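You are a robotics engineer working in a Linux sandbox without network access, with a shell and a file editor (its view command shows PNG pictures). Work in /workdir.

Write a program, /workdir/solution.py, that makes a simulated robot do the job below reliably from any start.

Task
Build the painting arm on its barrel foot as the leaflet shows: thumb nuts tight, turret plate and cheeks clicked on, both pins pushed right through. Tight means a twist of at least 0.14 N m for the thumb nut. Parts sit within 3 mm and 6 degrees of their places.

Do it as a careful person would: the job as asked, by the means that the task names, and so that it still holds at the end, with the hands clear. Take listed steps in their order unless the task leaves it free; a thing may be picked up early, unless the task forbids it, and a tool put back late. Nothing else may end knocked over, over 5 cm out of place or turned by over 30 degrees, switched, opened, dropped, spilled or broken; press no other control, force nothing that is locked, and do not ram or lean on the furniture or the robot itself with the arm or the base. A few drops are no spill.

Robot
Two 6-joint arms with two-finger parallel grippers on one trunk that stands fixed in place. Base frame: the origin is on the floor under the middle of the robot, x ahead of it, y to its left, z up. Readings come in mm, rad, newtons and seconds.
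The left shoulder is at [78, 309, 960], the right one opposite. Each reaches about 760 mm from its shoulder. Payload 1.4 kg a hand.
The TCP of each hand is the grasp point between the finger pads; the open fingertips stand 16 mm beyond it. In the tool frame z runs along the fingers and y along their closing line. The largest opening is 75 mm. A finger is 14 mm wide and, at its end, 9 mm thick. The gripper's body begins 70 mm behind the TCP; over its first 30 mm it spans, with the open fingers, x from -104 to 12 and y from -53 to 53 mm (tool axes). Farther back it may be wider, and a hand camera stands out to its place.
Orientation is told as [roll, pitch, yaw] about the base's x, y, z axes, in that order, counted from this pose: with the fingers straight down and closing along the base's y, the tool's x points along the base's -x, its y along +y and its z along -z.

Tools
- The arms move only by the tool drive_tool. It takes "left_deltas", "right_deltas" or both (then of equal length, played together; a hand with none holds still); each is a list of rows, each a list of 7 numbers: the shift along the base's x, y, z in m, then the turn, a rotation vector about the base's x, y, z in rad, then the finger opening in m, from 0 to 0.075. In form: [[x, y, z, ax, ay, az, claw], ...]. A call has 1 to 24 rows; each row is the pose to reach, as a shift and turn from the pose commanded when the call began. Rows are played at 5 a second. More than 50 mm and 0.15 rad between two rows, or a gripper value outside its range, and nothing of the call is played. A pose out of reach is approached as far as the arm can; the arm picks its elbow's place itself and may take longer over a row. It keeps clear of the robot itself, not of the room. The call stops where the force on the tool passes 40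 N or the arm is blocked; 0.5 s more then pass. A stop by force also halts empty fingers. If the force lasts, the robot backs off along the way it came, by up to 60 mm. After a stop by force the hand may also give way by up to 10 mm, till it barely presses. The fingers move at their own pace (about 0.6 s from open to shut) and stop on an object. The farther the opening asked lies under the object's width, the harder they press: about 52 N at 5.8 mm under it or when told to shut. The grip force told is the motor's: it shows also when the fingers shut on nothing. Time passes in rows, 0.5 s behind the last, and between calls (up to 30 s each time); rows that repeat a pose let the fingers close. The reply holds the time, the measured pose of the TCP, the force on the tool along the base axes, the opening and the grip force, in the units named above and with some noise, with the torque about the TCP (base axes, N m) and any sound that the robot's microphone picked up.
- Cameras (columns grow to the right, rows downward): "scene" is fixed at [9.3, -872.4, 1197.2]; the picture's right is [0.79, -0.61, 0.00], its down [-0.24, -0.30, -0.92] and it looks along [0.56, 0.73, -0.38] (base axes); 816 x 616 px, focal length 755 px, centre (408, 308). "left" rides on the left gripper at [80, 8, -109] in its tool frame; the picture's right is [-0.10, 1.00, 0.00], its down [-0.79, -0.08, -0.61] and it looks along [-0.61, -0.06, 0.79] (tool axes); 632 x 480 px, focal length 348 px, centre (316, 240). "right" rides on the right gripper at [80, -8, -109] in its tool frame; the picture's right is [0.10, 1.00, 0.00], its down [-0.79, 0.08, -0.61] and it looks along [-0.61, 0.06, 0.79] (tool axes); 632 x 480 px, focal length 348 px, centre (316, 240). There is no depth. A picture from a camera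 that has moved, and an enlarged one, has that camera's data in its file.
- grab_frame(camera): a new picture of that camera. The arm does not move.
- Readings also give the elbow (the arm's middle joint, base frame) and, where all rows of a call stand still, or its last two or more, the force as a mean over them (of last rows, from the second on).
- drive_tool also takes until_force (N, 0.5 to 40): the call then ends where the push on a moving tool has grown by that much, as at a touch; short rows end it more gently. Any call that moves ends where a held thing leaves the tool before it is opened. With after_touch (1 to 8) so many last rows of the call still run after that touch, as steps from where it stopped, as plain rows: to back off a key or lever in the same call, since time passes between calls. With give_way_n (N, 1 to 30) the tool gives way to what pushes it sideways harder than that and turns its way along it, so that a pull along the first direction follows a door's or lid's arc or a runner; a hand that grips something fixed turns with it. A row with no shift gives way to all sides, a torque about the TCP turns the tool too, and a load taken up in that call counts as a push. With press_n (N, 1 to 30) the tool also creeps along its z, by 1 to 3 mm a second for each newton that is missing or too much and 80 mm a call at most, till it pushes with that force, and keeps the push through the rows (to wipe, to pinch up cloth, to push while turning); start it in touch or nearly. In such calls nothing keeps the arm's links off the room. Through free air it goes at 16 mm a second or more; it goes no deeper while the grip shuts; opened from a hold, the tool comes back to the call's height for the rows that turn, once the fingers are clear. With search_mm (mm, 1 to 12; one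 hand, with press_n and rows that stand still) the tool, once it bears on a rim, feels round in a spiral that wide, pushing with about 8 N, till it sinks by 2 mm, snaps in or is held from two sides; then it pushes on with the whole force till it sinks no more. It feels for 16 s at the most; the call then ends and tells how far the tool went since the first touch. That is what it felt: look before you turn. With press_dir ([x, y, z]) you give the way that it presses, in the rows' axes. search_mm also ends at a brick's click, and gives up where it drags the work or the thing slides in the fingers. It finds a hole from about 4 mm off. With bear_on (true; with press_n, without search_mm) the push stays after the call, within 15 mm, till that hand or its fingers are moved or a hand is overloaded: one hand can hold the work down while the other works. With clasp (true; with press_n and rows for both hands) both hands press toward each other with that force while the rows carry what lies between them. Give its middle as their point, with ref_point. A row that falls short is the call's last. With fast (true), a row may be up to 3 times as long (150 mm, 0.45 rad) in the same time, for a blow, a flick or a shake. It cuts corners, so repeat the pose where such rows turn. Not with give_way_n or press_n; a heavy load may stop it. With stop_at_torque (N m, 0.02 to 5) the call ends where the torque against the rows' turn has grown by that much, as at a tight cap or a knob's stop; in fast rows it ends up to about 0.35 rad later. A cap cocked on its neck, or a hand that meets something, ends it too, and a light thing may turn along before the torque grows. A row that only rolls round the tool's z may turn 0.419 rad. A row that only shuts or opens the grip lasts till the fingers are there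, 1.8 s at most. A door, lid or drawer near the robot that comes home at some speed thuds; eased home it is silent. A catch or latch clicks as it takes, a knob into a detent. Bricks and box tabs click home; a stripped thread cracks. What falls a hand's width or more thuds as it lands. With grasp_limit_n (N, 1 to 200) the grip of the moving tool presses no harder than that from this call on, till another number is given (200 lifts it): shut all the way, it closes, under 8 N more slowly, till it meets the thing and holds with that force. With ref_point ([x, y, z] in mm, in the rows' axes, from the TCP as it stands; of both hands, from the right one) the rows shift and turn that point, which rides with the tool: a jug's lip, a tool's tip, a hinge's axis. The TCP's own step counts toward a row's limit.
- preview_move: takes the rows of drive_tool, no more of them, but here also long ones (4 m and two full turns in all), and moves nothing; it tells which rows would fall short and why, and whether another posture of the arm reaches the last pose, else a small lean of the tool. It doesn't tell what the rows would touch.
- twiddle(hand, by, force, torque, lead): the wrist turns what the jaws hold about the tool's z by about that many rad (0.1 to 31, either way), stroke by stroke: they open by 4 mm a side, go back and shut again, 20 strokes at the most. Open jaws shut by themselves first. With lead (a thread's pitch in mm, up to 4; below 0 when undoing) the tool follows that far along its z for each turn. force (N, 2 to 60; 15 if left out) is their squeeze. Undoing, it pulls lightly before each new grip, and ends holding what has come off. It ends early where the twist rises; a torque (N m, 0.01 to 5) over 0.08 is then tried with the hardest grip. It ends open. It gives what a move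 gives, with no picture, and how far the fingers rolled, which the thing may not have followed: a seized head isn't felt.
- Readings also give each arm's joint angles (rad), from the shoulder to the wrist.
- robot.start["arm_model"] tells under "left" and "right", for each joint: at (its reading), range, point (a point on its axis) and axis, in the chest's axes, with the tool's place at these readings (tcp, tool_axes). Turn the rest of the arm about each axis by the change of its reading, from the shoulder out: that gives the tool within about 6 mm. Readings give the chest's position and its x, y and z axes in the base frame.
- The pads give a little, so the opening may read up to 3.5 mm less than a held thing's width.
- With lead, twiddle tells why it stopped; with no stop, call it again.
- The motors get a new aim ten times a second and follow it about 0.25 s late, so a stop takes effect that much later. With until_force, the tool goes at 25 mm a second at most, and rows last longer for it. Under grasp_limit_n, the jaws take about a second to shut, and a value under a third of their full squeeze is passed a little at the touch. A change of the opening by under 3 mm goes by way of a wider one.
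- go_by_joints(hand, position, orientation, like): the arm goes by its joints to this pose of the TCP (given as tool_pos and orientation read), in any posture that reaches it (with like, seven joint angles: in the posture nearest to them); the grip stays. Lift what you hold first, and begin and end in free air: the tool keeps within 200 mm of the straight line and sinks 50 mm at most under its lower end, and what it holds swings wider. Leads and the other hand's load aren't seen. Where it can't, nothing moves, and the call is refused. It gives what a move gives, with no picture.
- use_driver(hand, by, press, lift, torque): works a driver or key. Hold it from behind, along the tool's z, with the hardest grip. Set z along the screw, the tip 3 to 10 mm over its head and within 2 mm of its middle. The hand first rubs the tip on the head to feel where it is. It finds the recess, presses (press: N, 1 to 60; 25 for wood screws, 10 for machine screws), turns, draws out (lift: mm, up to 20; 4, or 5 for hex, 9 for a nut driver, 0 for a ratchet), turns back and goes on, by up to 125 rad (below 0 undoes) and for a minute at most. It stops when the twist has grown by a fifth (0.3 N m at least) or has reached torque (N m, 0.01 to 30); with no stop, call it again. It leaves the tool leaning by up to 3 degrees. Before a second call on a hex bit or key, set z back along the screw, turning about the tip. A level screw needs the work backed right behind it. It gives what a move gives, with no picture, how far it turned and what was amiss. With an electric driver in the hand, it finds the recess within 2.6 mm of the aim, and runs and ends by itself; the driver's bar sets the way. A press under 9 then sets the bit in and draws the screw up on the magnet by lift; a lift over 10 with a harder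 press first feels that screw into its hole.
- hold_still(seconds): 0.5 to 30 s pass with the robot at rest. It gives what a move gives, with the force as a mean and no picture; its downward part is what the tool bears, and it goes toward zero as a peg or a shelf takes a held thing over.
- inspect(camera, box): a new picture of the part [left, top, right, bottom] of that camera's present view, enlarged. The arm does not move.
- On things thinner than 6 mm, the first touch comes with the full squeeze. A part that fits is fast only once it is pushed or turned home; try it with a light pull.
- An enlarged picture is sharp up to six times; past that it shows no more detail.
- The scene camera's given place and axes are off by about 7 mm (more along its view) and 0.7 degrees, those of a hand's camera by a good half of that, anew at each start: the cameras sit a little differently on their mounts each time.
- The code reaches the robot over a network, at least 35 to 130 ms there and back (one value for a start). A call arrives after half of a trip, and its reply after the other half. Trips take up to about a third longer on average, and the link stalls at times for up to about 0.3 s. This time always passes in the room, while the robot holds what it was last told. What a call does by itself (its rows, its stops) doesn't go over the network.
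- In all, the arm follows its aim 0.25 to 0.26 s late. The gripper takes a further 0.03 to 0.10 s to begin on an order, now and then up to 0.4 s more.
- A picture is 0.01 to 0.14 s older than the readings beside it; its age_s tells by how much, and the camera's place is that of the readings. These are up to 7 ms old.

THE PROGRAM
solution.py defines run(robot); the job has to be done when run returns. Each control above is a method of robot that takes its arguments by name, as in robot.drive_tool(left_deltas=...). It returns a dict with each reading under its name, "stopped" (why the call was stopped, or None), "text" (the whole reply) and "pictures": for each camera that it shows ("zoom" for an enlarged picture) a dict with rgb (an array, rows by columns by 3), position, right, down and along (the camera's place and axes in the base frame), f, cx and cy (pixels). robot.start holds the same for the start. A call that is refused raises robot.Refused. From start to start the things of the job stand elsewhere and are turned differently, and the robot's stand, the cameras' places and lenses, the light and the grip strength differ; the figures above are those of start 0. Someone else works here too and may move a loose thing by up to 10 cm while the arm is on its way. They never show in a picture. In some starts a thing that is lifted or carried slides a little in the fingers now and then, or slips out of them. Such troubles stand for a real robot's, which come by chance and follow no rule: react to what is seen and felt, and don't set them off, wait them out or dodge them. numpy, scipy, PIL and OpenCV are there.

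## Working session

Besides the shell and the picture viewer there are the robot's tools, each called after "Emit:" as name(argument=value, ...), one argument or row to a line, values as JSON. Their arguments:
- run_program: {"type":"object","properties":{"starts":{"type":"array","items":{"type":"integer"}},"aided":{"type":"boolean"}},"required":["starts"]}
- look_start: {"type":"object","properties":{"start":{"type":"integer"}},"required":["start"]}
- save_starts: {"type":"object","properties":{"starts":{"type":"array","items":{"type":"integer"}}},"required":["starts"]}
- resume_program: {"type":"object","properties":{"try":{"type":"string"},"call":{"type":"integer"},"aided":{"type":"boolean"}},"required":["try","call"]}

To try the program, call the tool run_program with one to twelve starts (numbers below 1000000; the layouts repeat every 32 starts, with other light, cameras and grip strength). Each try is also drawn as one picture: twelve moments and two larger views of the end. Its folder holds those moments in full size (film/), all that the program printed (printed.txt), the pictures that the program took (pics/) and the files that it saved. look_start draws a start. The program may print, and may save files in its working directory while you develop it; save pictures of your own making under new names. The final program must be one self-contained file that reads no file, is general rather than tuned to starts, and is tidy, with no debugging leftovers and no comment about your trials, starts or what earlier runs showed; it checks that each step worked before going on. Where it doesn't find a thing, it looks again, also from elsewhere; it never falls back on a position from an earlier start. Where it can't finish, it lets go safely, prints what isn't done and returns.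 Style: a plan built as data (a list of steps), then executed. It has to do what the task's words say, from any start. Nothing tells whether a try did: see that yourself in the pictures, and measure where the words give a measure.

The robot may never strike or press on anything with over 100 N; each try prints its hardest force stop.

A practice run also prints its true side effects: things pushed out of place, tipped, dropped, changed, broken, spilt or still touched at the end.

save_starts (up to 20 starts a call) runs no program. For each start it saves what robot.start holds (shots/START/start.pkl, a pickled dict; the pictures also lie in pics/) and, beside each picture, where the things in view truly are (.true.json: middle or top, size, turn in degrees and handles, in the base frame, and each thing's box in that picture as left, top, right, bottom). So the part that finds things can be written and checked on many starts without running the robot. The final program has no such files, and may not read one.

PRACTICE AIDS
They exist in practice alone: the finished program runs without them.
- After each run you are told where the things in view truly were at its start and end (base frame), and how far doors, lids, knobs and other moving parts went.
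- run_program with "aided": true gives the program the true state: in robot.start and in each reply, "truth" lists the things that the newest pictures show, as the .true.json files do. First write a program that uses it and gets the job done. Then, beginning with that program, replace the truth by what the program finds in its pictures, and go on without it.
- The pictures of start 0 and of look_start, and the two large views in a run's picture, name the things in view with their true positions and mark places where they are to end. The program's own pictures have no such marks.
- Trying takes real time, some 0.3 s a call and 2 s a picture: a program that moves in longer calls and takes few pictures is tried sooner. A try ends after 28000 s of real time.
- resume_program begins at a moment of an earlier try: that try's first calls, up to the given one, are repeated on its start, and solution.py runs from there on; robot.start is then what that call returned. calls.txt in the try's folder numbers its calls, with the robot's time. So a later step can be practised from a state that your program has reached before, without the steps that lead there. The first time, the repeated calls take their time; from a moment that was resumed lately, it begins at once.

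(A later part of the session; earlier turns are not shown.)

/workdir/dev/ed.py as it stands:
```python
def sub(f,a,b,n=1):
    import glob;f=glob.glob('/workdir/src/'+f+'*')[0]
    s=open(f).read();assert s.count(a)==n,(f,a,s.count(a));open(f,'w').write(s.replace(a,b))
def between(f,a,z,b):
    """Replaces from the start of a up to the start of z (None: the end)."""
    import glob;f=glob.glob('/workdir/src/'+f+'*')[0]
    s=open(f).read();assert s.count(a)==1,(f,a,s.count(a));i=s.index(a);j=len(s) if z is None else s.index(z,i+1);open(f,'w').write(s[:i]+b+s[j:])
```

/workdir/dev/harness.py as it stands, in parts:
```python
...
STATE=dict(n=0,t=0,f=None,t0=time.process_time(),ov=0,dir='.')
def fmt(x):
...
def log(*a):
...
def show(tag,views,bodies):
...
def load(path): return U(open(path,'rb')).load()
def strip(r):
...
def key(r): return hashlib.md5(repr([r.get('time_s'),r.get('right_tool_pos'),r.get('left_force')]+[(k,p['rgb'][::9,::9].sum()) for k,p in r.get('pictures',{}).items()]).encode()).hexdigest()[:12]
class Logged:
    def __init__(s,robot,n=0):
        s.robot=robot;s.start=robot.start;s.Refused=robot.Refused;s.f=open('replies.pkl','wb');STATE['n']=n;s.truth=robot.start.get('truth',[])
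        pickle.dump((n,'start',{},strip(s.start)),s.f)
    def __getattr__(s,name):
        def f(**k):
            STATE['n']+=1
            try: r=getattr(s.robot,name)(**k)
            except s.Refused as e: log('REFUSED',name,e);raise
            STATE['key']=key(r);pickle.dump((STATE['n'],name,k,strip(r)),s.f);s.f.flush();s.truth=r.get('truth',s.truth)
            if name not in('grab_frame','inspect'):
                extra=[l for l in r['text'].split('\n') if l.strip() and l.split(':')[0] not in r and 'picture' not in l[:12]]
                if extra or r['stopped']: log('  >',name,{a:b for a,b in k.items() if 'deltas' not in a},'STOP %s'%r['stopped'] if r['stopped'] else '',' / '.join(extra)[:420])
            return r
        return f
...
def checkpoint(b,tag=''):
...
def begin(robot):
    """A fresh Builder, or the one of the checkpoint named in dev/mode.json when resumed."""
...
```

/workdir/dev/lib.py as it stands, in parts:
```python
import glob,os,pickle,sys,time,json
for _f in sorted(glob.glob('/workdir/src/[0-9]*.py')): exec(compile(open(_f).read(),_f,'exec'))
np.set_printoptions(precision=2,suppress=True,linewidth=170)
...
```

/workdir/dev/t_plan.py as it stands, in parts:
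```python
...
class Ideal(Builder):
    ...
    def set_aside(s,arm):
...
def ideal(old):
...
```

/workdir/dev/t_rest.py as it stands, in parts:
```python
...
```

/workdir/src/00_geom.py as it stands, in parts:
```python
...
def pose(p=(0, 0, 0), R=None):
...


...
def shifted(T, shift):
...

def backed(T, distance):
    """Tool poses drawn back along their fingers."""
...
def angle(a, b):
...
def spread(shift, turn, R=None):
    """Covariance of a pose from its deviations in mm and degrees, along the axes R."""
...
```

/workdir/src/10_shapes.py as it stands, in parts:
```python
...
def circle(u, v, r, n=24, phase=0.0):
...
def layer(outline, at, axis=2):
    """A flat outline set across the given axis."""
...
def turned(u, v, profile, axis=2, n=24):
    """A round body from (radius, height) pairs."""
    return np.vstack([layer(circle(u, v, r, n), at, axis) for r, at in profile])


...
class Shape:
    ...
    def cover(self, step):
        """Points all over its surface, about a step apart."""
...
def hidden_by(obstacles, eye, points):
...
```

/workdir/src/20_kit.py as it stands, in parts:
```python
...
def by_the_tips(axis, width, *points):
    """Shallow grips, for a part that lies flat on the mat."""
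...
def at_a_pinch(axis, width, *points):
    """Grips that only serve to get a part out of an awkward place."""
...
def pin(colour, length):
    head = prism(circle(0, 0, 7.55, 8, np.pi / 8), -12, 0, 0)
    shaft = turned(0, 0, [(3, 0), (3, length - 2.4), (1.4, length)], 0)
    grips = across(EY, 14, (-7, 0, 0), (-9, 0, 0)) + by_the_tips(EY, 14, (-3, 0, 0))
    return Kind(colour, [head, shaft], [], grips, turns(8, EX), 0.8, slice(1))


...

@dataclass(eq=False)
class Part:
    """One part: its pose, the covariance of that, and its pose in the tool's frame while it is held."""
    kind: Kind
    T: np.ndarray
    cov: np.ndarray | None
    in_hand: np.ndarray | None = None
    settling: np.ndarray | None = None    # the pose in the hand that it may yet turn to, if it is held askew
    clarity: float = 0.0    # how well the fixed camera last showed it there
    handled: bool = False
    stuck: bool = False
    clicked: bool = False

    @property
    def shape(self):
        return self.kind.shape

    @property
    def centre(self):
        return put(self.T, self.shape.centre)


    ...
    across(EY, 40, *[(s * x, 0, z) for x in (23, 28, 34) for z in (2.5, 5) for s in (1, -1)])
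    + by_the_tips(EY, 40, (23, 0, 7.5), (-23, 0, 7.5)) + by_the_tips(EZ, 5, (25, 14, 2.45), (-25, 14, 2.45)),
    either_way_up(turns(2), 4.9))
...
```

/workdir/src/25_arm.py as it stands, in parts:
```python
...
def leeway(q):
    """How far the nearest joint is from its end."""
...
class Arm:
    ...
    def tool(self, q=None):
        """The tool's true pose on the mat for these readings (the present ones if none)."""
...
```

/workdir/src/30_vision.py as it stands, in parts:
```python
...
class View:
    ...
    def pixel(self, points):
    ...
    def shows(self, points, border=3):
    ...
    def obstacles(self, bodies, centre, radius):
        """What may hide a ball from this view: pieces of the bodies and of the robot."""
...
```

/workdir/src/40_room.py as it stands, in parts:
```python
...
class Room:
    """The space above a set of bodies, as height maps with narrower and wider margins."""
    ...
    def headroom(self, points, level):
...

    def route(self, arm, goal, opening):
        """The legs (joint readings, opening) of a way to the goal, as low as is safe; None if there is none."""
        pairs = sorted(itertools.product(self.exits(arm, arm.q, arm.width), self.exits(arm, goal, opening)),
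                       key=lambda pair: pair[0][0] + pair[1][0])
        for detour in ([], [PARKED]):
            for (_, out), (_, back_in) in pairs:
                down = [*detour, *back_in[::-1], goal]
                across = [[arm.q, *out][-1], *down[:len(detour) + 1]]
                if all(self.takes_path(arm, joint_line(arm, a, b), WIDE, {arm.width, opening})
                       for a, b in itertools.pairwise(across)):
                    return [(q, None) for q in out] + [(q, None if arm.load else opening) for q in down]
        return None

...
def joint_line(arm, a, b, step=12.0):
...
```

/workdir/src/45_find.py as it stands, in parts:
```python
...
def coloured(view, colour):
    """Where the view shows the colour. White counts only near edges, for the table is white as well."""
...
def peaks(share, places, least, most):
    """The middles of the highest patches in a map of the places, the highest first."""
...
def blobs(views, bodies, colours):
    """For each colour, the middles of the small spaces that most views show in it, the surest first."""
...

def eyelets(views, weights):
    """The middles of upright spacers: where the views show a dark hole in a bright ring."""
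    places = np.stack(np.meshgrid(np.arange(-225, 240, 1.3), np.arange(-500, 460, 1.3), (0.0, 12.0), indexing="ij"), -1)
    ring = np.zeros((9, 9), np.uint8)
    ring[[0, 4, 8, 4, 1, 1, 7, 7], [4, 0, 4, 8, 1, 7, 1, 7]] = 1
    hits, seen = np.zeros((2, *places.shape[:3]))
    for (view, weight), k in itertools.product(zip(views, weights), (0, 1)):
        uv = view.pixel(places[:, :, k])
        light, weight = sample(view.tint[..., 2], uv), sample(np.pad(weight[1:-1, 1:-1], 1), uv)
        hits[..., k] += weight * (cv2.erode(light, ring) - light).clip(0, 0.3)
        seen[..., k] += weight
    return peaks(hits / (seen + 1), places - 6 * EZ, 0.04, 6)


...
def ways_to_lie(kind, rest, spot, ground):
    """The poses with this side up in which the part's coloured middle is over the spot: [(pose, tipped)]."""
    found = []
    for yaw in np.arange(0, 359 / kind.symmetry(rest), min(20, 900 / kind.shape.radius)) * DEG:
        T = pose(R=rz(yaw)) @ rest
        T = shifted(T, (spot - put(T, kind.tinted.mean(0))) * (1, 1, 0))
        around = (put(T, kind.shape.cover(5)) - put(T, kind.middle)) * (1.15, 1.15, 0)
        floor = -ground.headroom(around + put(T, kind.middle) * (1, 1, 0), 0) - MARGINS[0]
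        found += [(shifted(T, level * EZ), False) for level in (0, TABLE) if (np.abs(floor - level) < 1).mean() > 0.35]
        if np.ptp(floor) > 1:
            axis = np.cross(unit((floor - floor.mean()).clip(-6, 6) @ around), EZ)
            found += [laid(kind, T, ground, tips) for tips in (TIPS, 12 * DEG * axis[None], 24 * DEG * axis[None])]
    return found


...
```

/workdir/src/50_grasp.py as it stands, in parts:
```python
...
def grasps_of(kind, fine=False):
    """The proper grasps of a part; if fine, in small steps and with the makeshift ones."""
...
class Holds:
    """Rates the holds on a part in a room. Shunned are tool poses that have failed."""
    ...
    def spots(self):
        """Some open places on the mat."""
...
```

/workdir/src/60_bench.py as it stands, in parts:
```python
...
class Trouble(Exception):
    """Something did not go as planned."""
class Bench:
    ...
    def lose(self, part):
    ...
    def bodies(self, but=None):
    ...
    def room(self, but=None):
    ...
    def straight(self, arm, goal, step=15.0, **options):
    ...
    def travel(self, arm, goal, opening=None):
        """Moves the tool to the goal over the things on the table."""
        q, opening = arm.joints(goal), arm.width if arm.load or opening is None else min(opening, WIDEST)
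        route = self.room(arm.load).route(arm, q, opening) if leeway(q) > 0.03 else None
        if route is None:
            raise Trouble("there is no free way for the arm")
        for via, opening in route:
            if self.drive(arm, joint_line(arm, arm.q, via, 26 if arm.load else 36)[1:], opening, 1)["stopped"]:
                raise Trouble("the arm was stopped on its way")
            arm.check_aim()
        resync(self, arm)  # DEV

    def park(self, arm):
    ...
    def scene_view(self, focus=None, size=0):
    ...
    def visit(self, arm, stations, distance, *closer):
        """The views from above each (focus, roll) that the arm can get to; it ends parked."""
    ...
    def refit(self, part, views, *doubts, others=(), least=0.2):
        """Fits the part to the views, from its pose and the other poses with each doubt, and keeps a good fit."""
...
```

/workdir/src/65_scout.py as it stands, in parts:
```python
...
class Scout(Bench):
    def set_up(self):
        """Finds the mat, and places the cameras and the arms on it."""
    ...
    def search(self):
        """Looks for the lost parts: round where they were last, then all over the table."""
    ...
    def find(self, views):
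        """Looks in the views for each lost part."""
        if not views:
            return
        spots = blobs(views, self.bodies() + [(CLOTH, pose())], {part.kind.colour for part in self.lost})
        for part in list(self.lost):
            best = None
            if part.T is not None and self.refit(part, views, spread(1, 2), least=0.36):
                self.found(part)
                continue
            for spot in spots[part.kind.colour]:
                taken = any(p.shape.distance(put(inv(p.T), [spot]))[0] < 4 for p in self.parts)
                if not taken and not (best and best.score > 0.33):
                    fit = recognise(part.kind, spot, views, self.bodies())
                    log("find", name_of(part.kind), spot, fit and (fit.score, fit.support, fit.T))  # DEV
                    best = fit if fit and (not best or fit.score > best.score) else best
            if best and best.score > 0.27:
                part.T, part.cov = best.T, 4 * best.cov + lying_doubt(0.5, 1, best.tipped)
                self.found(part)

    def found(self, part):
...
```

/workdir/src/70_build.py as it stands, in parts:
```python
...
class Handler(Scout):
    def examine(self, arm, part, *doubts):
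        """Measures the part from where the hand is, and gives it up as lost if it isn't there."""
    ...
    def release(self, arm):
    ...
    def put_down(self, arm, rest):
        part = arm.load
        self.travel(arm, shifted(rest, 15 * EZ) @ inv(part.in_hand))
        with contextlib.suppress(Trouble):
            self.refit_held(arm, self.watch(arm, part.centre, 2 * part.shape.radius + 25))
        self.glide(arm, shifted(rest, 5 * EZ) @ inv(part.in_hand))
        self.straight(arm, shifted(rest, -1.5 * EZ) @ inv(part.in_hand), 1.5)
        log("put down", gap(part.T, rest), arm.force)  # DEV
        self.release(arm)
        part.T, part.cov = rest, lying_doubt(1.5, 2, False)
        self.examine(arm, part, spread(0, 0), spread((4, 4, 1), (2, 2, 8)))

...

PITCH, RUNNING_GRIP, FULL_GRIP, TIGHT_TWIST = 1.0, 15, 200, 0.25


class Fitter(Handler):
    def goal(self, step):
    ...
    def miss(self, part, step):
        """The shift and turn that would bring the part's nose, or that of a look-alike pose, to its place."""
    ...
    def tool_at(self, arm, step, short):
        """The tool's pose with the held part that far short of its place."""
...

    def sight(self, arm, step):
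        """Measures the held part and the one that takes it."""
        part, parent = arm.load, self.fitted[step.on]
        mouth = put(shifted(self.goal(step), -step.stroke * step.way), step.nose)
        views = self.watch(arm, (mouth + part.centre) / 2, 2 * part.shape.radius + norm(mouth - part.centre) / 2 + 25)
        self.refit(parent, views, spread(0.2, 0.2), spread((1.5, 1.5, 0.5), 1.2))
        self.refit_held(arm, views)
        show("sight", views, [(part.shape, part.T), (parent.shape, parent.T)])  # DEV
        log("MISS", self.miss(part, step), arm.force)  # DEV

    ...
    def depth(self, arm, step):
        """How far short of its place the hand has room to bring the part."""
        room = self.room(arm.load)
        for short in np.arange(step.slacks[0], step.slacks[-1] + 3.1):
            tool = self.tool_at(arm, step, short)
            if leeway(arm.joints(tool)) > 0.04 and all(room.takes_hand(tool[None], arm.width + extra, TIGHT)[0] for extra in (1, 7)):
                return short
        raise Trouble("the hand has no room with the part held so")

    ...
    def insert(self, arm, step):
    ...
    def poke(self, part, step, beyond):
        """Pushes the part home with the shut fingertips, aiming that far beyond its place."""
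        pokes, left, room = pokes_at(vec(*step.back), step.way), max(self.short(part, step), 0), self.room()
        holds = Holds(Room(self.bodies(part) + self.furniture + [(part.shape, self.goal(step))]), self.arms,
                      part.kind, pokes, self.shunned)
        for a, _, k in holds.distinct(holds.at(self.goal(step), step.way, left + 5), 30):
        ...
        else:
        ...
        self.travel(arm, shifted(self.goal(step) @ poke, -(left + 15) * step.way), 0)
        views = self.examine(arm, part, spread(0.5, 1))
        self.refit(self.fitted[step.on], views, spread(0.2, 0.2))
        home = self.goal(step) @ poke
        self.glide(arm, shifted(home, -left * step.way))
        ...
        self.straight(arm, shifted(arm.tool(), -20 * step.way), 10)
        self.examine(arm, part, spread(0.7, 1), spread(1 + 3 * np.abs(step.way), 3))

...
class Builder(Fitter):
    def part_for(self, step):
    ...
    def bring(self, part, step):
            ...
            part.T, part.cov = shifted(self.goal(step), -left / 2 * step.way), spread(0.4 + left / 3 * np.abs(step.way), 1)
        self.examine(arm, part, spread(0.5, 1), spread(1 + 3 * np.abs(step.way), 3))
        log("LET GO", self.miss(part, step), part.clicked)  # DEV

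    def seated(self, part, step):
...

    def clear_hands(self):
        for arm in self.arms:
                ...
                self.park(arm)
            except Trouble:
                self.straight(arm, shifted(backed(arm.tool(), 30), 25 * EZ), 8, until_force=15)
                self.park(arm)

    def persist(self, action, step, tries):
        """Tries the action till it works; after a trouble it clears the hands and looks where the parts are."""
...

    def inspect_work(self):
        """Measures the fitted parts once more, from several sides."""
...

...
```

```bash
cd /workdir && python - <<'E'
import sys;sys.path.insert(0,'dev')
from ed import *
sub('10','layer(circle(u, v, r, n), at, axis)','layer(circle(u, v, r, n, np.pi / n), at, axis)')
sub('20','by_the_tips(EY, 14, (-3, 0, 0))','by_the_tips(EY, 14, (-3, 0, 2))')
sub('20',' + by_the_tips(EZ, 5, (25, 14, 2.45), (-25, 14, 2.45))',' + at_a_pinch(EZ, 5, (0, 12, 2.45))')
E
K="far thumb nut,far spacer" timeout 560 python dev/t_rest.py 6 > /tmp/a.txt 2>&1 &
K="shoulder pin,elbow pin,brush" timeout 560 python dev/t_rest.py 6 > /tmp/b.txt 2>&1; wait; cat /tmp/a.txt /tmp/b.txt | grep -v ^start
```

```text
far spacer    up[1.0 0.0 0.0] lean7 6s  | pd r c9.4 w15 t10 @-128,-10 | fit r c4.0 w15 t20
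far spacer    up[0.0 0.0 1.0] lean51 1s  | fit r c3.0 w15 t40
far thumb nut up[1.0 0.0 0.0] lean7 1s  | fit r c2.7 w20 t20
far thumb nut up[0.8 0.0 0.6] lean6 1s  | fit l c2.1 w20 t16
far thumb nut up[0.0 0.0 1.0] lean47 1s  | fit r c2.4 w20 t40
far thumb nut up[0.0 0.0 -1.0] lean58 24s  | tow r c1.1 w20 t0 sk0 @-130,-254 | tow r c1.0 w20 t0 sk0 @-130,-254 | tow r c1.0 w20 t0 sk0 @-130,-254 | to ..NONE
shoulder pin  up[1.0 0.0 0.0] lean20 14s  | tow l c1.0 w14 t0 sk0 @-121,170 | tow l c1.0 w14 t0 sk0 @-121,170 | tow l c1.0 w14 t0 sk0 @-121,170 | tow l ..NONE
shoulder pin  up[-0.1 1.0 0.0] lean22 0s  | fit l c3.3 w14 t5
elbow pin     up[1.0 0.0 0.0] lean26 15s  | tow l c1.0 w14 t0 sk0 @-121,170 | tow l c1.0 w14 t0 sk0 @-121,170 | tow l c1.0 w14 t0 sk0 @-121,170 | tow l ..NONE
elbow pin     up[-0.1 1.0 0.0] lean22 1s  | fit l c2.7 w14 t2
brush         up[1.0 0.0 0.0] lean10 2s  | pd r c8.2 w13 t13 @-137,3 | fit r c2.5 w13 t7
brush         up[0.0 0.0 -1.0] lean10 10s  | tow r c0.9 w13 t15 sk0 @-125,-16 | tow r c0.9 w13 t15 sk0 @-125,-16 | tow r c0.9 w13 t15 sk0 @-125,-16 | to ..NONE
```

```bash
cd /workdir && cat > /tmp/t.py <<'E'
import sys;sys.path.insert(0,'dev')
from t_plan import *
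b=ideal(load('dev/found_6.pkl'))
for name,up in (('far thumb nut',(0,0,-1)),('shoulder pin',(1,0,0))):
    st=[s for s in PLAN if s.name==name][0];part=b.part_for(st);K=st.kind;g=grasps_of(K)
    H=Holds(b.room(part),b.arms,K);spot=list(H.spots())[0]
    for rest,lean in K.rests:
        c=np.min([H.at(pose(spot,rz(y))@shifted(rest,-put(rest,part.shape.centre)*(1,1,0))) for y in np.arange(0,6.2,.5)],0).min((0,1))
        ok=np.flatnonzero(np.isfinite(c));ax=2 if K is NUT else 0
        print(name,rest[2,:3],len(ok),sorted({int(round(angle(g.tools[0,k,:3,2],np.eye(3)[ax])/DEG)) for k in ok}))
        if rest[2,ax]**2<.1: print('  ',[(int(round(angle(g.tools[0,k,:3,2],np.eye(3)[ax])/DEG)),fmt(put(g.tools[0,k],13.5*EZ)),g.tools[0,k,ax,0].round(1)) for k in ok if abs(g.tools[0,k,ax,2])>.4][:30])
        else: print('  ',[(int(round(angle(g.tools[0,k,:3,2],np.eye(3)[ax])/DEG)),fmt(put(g.tools[0,k],13.5*EZ)),g.tools[0,k,ax,0].round(1)) for k in ok if .5<abs(g.tools[0,k,ax,2])<.85][:30])
E
python /tmp/t.py | sed 's/np.float64//g' | cut -c1-900
```

```text
far thumb nut [1. 0. 0.] 160 [40, 50, 60, 70, 80, 90, 100, 110, 120, 130, 140]
   [(40, '[0.0 0.0 8.0]', (-0.6)), (50, '[1.9 0.0 9.6]', (-0.8)), (50, '[0.0 0.0 8.0]', (-0.8)), (60, '[2.2 0.0 9.2]', (-0.9)), (60, '[0.0 0.0 8.0]', (-0.9)), (140, '[0.0 0.0 8.0]', (0.6)), (130, '[-1.9 0.0 6.4]', (0.8)), (130, '[0.0 0.0 8.0]', (0.8)), (120, '[-2.2 0.0 6.7]', (0.9)), (120, '[0.0 0.0 8.0]', (0.9)), (120, '[2.2 0.0 6.7]', (0.9)), (120, '[0.0 0.0 8.0]', (0.9)), (130, '[1.9 0.0 6.4]', (0.8)), (130, '[0.0 0.0 8.0]', (0.8)), (140, '[0.0 0.0 8.0]', (0.6)), (60, '[-2.2 0.0 9.2]', (-0.9)), (60, '[0.0 0.0 8.0]', (-0.9)), (50, '[-1.9 0.0 9.6]', (-0.8)), (50, '[0.0 0.0 8.0]', (-0.8)), (40, '[0.0 0.0 8.0]', (-0.6)), (40, '[0.0 0.0 10.0]', (-0.6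)), (50, '[1.9 0.0 11.6]', (-0.8)), (50, '[0.0 0.0 10.0]', (-0.8)), (60, '[2.2 0.0 11.2]', (-0.9)), (60, '[0.0 0.0 10.0]', (-0.9)), (140, '[0.0 0.0 10.0]', (0.6)), (130, '[-1.9 0.0 8.4]', (0.8)), (130, '[0.0 0.0 10.0]', (0.8)), (120, '[-2.2 0.0
far thumb nut [0.81 0.   0.58] 178 [80, 90, 100, 110, 120, 130, 140, 150, 160, 170, 180]
   [(130, '[1.9 0.0 6.4]', (-0.8)), (130, '[0.0 0.0 8.0]', (-0.8)), (140, '[1.6 0.0 6.1]', (-0.6)), (140, '[0.0 0.0 8.0]', (-0.6)), (140, '[-1.6 0.0 6.1]', (0.6)), (140, '[0.0 0.0 8.0]', (0.6)), (130, '[-1.9 0.0 6.4]', (0.8)), (130, '[0.0 0.0 8.0]', (0.8)), (120, '[-2.2 0.0 6.7]', (0.9)), (120, '[0.0 0.0 8.0]', (0.9)), (130, '[1.9 0.0 6.4]', (0.8)), (130, '[0.0 0.0 8.0]', (0.8)), (140, '[1.6 0.0 6.1]', (0.6)), (140, '[0.0 0.0 8.0]', (0.6)), (140, '[-1.6 0.0 6.1]', (-0.6)), (140, '[0.0 0.0 8.0]', (-0.6)), (130, '[-1.9 0.0 6.4]', (-0.8)), (130, '[0.0 0.0 8.0]', (-0.8)), (120, '[-2.2 0.0 6.7]', (-0.9)), (120, '[0.0 0.0 8.0]', (-0.9)), (130, '[5.0 0.0 5.8]', (-0.8)), (130, '[1.9 0.0 8.4]', (-0.8)), (130, '[0.0 0.0 10.0]', (-0.8)), (140, '[4.2 0.0 5.0]', (-0.6)), (140, '[1.6 0.0 8.1]', (-0.6)), (140, '[0.0 0.0 10.0]', (-0.6)), (140, '[-4.2 0.0 5.0]', (0.6)), (140, '[-1.6 0.0 8.1]', (0.6)), (1
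far thumb nut [0. 0. 1.] 48 [130, 140, 150, 160, 170, 180]
   [(140, '[0.0 0.0 8.0]', (-0.6)), (140, '[0.0 0.0 8.0]', (-0.6)), (130, '[1.9 0.0 8.4]', (-0.8)), (130, '[0.0 0.0 10.0]', (-0.8)), (140, '[1.6 0.0 8.1]', (-0.6)), (140, '[0.0 0.0 10.0]', (-0.6)), (140, '[-1.6 0.0 8.1]', (-0.6)), (140, '[0.0 0.0 10.0]', (-0.6)), (130, '[-1.9 0.0 8.4]', (-0.8)), (130, '[0.0 0.0 10.0]', (-0.8))]
far thumb nut [ 0.  0. -1.] 28 [0, 10, 20, 30, 40, 50]
   [(50, '[0.0 0.0 4.5]', (0.8)), (40, '[0.0 0.0 4.5]', (0.6)), (40, '[0.0 0.0 4.5]', (0.6)), (50, '[0.0 0.0 4.5]', (0.8))]
shoulder pin [1. 0. 0.] 30 [130, 140, 150, 160, 170, 180]
   [(130, '[-3.0 0.0 2.0]', (-0.8)), (140, '[-3.0 0.0 2.0]', (-0.6)), (140, '[-3.0 0.0 2.0]', (-0.6)), (130, '[-3.0 0.0 2.0]', (-0.8))]
shoulder pin [-0.1  1.   0. ] 93 [40, 50, 60, 70, 80, 90, 100, 110, 120, 130]
   [(50, '[-7.0 0.0 0.0]', (-0.8)), (60, '[-7.0 0.0 0.0]', (-0.9)), (120, '[-7.0 0.0 0.0]', (0.9)), (60, '[-7.0 0.0 0.0]', (-0.9)), (50, '[-7.0 0.0 0.0]', (-0.8)), (120, '[-7.0 0.0 0.0]', (0.9)), (50, '[-9.0 0.0 0.0]', (-0.8)), (60, '[-9.0 0.0 0.0]', (-0.9)), (120, '[-9.0 0.0 0.0]', (0.9)), (60, '[-9.0 0.0 0.0]', (-0.9)), (50, '[-9.0 0.0 0.0]', (-0.8)), (120, '[-9.0 0.0 0.0]', (0.9)), (40, '[-3.0 0.0 2.0]', (-0.6)), (50, '[-3.0 0.0 2.0]', (-0.8)), (60, '[-1.8 0.0 -0.2]', (-0.9)), (60, '[-3.0 0.0 2.0]', (-0.9)), (120, '[-3.0 0.0 2.0]', (0.9)), (130, '[-3.0 0.0 2.0]', (0.8))]
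```

```bash
cd /workdir && python - <<'E'
import sys;sys.path.insert(0,'dev')
from ed import *
sub('20',' + by_the_tips(EY, 14, (-3, 0, 2))','')
# route leniency
sub('40','def route(self, arm, goal, opening):','def route(self, arm, goal, opening, levels=WIDE):')
sub('40','joint_line(arm, a, b), WIDE, {arm.width, opening})','joint_line(arm, a, b), levels, {arm.width, opening})')
sub('60','''        route = self.room(arm.load).route(arm, q, opening) if leeway(q) > 0.03 else None
        if route is None:
''','''        room = self.room(arm.load)
        route = leeway(q) > 0.03 and (room.route(arm, q, opening) or room.route(arm, q, opening, ROOMY))
        if not route:
''')
# raised search
sub('45','''def eyelets(''','''def blobs_on_top(views, bodies, colours):
    """The same for the spaces just over the barrel and what has been built on it."""
    places = np.stack(np.meshgrid(np.arange(-90, 91, 3.0), np.arange(-120, 100, 3.0), (4.0, 9.0, 14.0), indexing="ij"), -1)
    places[..., 2] -= Room(bodies).headroom(places * (1, 1, 0), 0)
    points = places.reshape(-1, 3)
    seen, hits = np.zeros(len(points)), {colour: np.zeros(len(points)) for colour in colours}
    for view in views:
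        index = np.flatnonzero(view.shows(points) & (points[:, 2] > 20))
        index = index[~hidden_by(view.obstacles(bodies, 80 * EZ, 180), view.eye, points[index])]
        u, v = view.pixel(points[index]).astype(int).T
        seen[index] += 1
        for colour in colours:
            hits[colour][index] += coloured(view, colour)[v, u]
    shares = {colour: (hits[colour] / (seen + 0.5) * (seen > 1)).reshape(places.shape[:3]) for colour in colours}
    return {colour: peaks(ndimage.gaussian_filter(share, (1, 1, 0)), places, 0.3, 5) for colour, share in shares.items()}


def eyelets(''')
sub('45','''for level in (0, TABLE) if (np.abs(floor - level) < 1).mean() > 0.35]''','''for level in {0, TABLE, floor.max().round()}
                  if (np.abs(floor - level) < 1).mean() > 0.35]''')
sub('65','''        spots = blobs(views, self.bodies() + [(CLOTH, pose())], {part.kind.colour for part in self.lost})
        for part in list(self.lost):
            best = None
            if part.T is not None and self.refit(part, views, spread(1, 2), least=0.36):
                self.found(part)
                continue
            for spot in spots[part.kind.colour]:
''','''        colours = {part.kind.colour for part in self.lost}
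        spots, raised_spots = blobs(views, self.bodies() + [(CLOTH, pose())], colours), {}
        if any(part.handled for part in self.lost):
            raised_spots = blobs_on_top(views, self.bodies(), colours)
        for part in list(self.lost):
            best = None
            if part.T is not None and self.refit(part, views, spread(1, 2), others=part.bound_for, least=0.36):
                self.found(part)
                continue
            for spot in spots[part.kind.colour] + raised_spots.get(part.kind.colour, []):
''')
sub('20','''    clarity: float = 0.0 ''','''    bound_for: tuple = ()    # the places that it may fall into if it is dropped
    clarity: float = 0.0 ''')
sub('70','''        part = arm.load
        self.travel(arm, self.tool_at(arm, step, step.stroke + 12))
''','''        part = arm.load
        part.bound_for = [shifted(self.goal(step), -share * step.stroke * step.way) for share in (0, 0.3, 0.6)]
        self.travel(arm, self.tool_at(arm, step, step.stroke + 12))
''')
# parents
sub('70','''    def sight(self, arm, step):''','''    def check(self, arm, part, step, *doubts):
        """Measures a part that has been let go, and the one that takes it."""
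        self.refit(self.fitted[step.on], self.examine(arm, part, *doubts), *PLAY)

    def sight(self, arm, step):''')
sub('70','self.refit(parent, views, spread(0.2, 0.2), spread((1.5, 1.5, 0.5), 1.2))','self.refit(parent, views, *PLAY)')
sub('70','''TIGHT_TWIST = 1.0, 15, 200, 0.25
''','''TIGHT_TWIST = 1.0, 15, 200, 0.25
PLAY = spread(0.2, 0.2), spread((1.5, 1.5, 1), 1.5)    # how far a fitted part may have moved: hardly, or within its play
''')
sub('70','''        views = self.examine(arm, part, spread(0.5, 1))
        self.refit(self.fitted[step.on], views, spread(0.2, 0.2))
''','''        self.check(arm, part, step, spread(0.5, 1))
''')
sub('70','''        self.examine(arm, part, spread(0.7, 1), spread(1 + 3 * np.abs(step.way), 3))''','''        self.check(arm, part, step, spread(0.7, 1), spread(1 + 3 * np.abs(step.way), 3))''')
sub('70','''        self.examine(arm, part, spread(0.5, 1), spread(1 + 3 * np.abs(step.way), 3))
        log("LET GO"''','''        self.check(arm, part, step, spread(0.5, 1), spread(1 + 3 * np.abs(step.way), 3))
        log("LET GO"''')
between('70','    def clear_hands(self):','    def persist(','''    def let_down(self, arm):
        """Lowers the held part where it is, till it touches something, and lets go."""
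        part = arm.load
        height = self.room(part).headroom(put(part.T, part.shape.cover(5)), 0).min()
        with contextlib.suppress(Trouble):
            self.straight(arm, shifted(arm.tool(), -max(height, 0) * EZ), 6, until_force=8)
        if arm.load:
            self.lose(part)
            self.release(arm)

    def back_away(self, arm):
        away = arm.tool() if arm.load else backed(arm.tool(), 30)
        self.straight(arm, shifted(away, 25 * EZ), 8, until_force=15)

    def clear_hands(self):
        """Puts down what is held and parks the arms; a hand that is hemmed in backs away first."""
        for arm in sorted(self.arms, key=lambda arm: not arm.load):
            for way_out in (self.back_away, self.let_down, None):
                try:
                    if arm.load:
                        self.set_aside(arm)
                    self.park(arm)
                    break
                except Trouble as error:
                    log("TROUBLE clearing", error)  # DEV
                    if way_out is None:
                        raise
                    with contextlib.suppress(Trouble):
                        (way_out if arm.load else self.back_away)(arm)

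''')
between('70','    def inspect_work(self):',None,'''    def loosened(self):
        """Looks at the finished arm from several sides; returns the steps whose parts have left their places."""
        middle, steps = vec(0, 0, 130), [step for step in PLAN if step.finish == "push" or step.on in ("forearm", "wrist block")]
        views = [view for arm in self.arms for view in self.visit(arm, [(middle, 0)], 300, (middle, 200))]
        views.append(self.scene_view(middle, 220))
        for name in ("upper link", "forearm"):
            self.refit(self.fitted[name], views, *PLAY)
        faults = []
        for step in steps:
            part = self.fitted[step.name]
            if not self.refit(part, views, spread(0.5, 1), spread(2 + 2 * np.abs(step.way), 3), least=0.15):
                self.lose(part)
                return [*faults, step]
            log("WORK", step.name, self.miss(part, step))  # DEV
            faults += [] if self.seated(part, step) else [step]
        show("work", views, [(p.shape, p.T) for p in self.fitted.values()])  # DEV
        return faults

    def prepare(self):
        """Moves the parts that lie awkwardly; one that can't be got at is tried again after the others."""
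        waiting = [step for step in PLAN if not step.home]
        if ONLY: waiting = [step for step in waiting if step.name in ONLY]  # DEV
        for step in waiting * 2:
            if step in waiting:
                with contextlib.suppress(Trouble):
                    self.persist(self.make_ready, step, 3)
                    waiting.remove(step)

    def build(self):
        if not self.arms:  # DEV
            self.set_up()  # DEV
            checkpoint(self, "prepare")  # DEV
        if len(self.fitted) == 1 and not getattr(self, "prepared", 0):  # DEV
            self.prepare(); self.prepared = 1  # DEV
        #FINAL self.set_up()
        #FINAL self.prepare()
        for _ in range(3):
            for step in PLAN:
                if ONLY and step.name not in ONLY: continue  # DEV
                if step.name not in self.fitted:
                    checkpoint(self, step.name)  # DEV
                    if step.name == UPTO: return  # DEV
                    self.persist(self.fit, step, 8)
            checkpoint(self, "inspect")  # DEV
            faults = self.persist(lambda _: self.loosened(), PLAN[-1], 3)
            if not faults:
                return
            for step in faults:
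                self.fitted.pop(step.name, None)
        raise Trouble("some parts do not stay in their places")


def run(robot):
    builder = Builder(robot)
    try:
        builder.build()
        print("The painting arm is built.")
    except (Trouble, robot.Refused) as error:
        print(f"Stopped: {error}.")
        print("Not done:", ", ".join(step.name for step in PLAN if step.name not in builder.fitted) or "the last check")
    finally:
        with contextlib.suppress(Trouble, robot.Refused):
            builder.clear_hands()
''')
sub('55','@dataclass\nclass Step','@dataclass(eq=False)\nclass Step')
E
cat > dev/build.py <<'E'
"""Writes the self-contained program."""
import glob,re,sys
text=''.join(open(f).read().strip('\n')+'\n\n\n' for f in sorted(glob.glob('/workdir/src/[0-9]*.py')))
lines=[l.replace('#FINAL ','') for l in text.split('\n') if not l.rstrip().endswith('# DEV')]
out='\n'.join(lines).replace('except Trouble as error:\n                    if way_out','except Trouble:\n                    if way_out').rstrip('\n')+'\n'
assert not re.search(r'\b(log|show|checkpoint|resync|ONLY|UPTO|name_of)\(|DEV',out)
compile(out,'solution','exec');open(sys.argv[1] if sys.argv[1:] else '/workdir/solution.py','w').write(out);print(len(out.split('\n')),'lines')
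E
cat > dev/stub.py <<'E'
import sys
sys.path.insert(0,'/workdir/dev')
from harness import *
def run(robot):
    b,mode=begin(robot)
    try:
        if mode.get('script'): exec(open('/workdir/dev/'+mode['script']).read(),{**globals(),'b':b,'mode':mode})
        else:
            lib.UPTO=mode.get("upto")
            b.build();log('DONE');print('DONE')
    except (Exception,Cap): log(traceback.format_exc());print(traceback.format_exc()[-90:])
    log('END cpu',time.process_time())
E
python - <<'E'
s=open('/workdir/dev/harness.py').read()
s=s.replace("class Logged:","class Cap(BaseException): pass\nclass Logged:").replace("""            STATE['n']+=1
            try: r=getattr""","""            STATE['n']+=1
            if STATE['n']>MODE.get('cap',2000): raise Cap('call cap')
            try: r=getattr""")
open('/workdir/dev/harness.py','w').write(s)
E
cp dev/stub.py solution.py; python dev/build.py /tmp/final.py; python -m pyflakes /tmp/final.py 2>&1 | head; echo '{"cap":1800}' > dev/mode.json; LOOSE=1 timeout 500 python dev/t_plan.py 0 13 & LOOSE=1 timeout 500 python dev/t_plan.py 3 6; wait; free -m; df -h /workdir | tail -1
```

```text
python3.13: No module named pyflakes
start 0 [ 550. -105.] True
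  r wrist block   25s | DRAG r c2.8 t50 [-0.0 -160.0] | tow r c2.2 w32 t45 sk12 @-127,24
  f battery       7s | put down l c5.6 w26 t20 @-136,153 | fit r c1.4 w17 t20
  f base servo    9s | put down l c5.2 w20 t0 @-144,158 | fit r c1.7 w20 t10
  f forearm       5s | put down r c6.8 w22 t23 @-113,186 | fit l c2.3 w29 t13
  f wrist servo   9s | put down r c5.4 w12 t0 @-4,-283 | fit r c1.8 w12 t30
start 3 [559.  44.] True
  r battery       19s | DRAG l c4.6 t50 [0.0 120.0] | tow l c3.6 w26 t42 sk12 @-146,-245
  r wrist block   30s | DRAG r c1.9 t50 [0.0 -20.0] | tow r c2.9 w56 t55 sk12 @-122,-74
  f battery       6s | put down r c7.0 w26 t0 @-1,-279 | fit r c3.8 w26 t20
  f forearm       5s | put down r c8.9 w29 t52 @-136,-266 | fit r c2.1 w8 t0
  f wrist servo   9s | put down r c6.2 w12 t0 @-125,-16 | fit l c2.5 w12 t50
start 13 [453.  -4.] True
  r wrist block   11s | put down r c6.3 w32 t30 @-30,-126
  f forearm       5s | put down r c5.6 w20 t21 @-119,233 | fit l c1.4 w8 t30
start 6 [564.  -4.] True
  r near spacer   26s | DRAG l c-1.4 t50 [-113.1 113.1]
  r forearm       17s | DRAG r c34.2 t50 [-0.0 -80.0] NONE(there is no way to take hold of the part) [147.2 -164.3 0.4|119.4 18.4 -121.4]
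  f forearm       10s | DRAG r c7.9 t40 [-0.0 -160.0] | tow r c5.6 w24 t51 sk24 @-16,-186 | put down r c6.7 w8 t20 @-130,-256 | fit r c1.9 w8 t20
  f wrist servo   8s | put down r c5.6 w12 t1 @-125,-16 | fit r c2.1 w12 t40
               total        used        free      shared  buff/cache   available
Mem:            3987         364        3544          13         315        3623
Swap:              0           0           0
/dev/vda        252G  5.7G   76G   7% /Traceback (most recent call last):
  File "/workdir/dev/build.py", line 6, in <module>
    assert not re.search(r'\b(log|show|checkpoint|resync|ONLY|UPTO|name_of)\(|DEV',out)
           ^^^^^^^^^^^^^^^^^^^^^^^^^^^^^^^^^^^^^^^^^^^^^^^^^^^^^^^^^^^^^^^^^^^^^^^^^^^^
AssertionError
```

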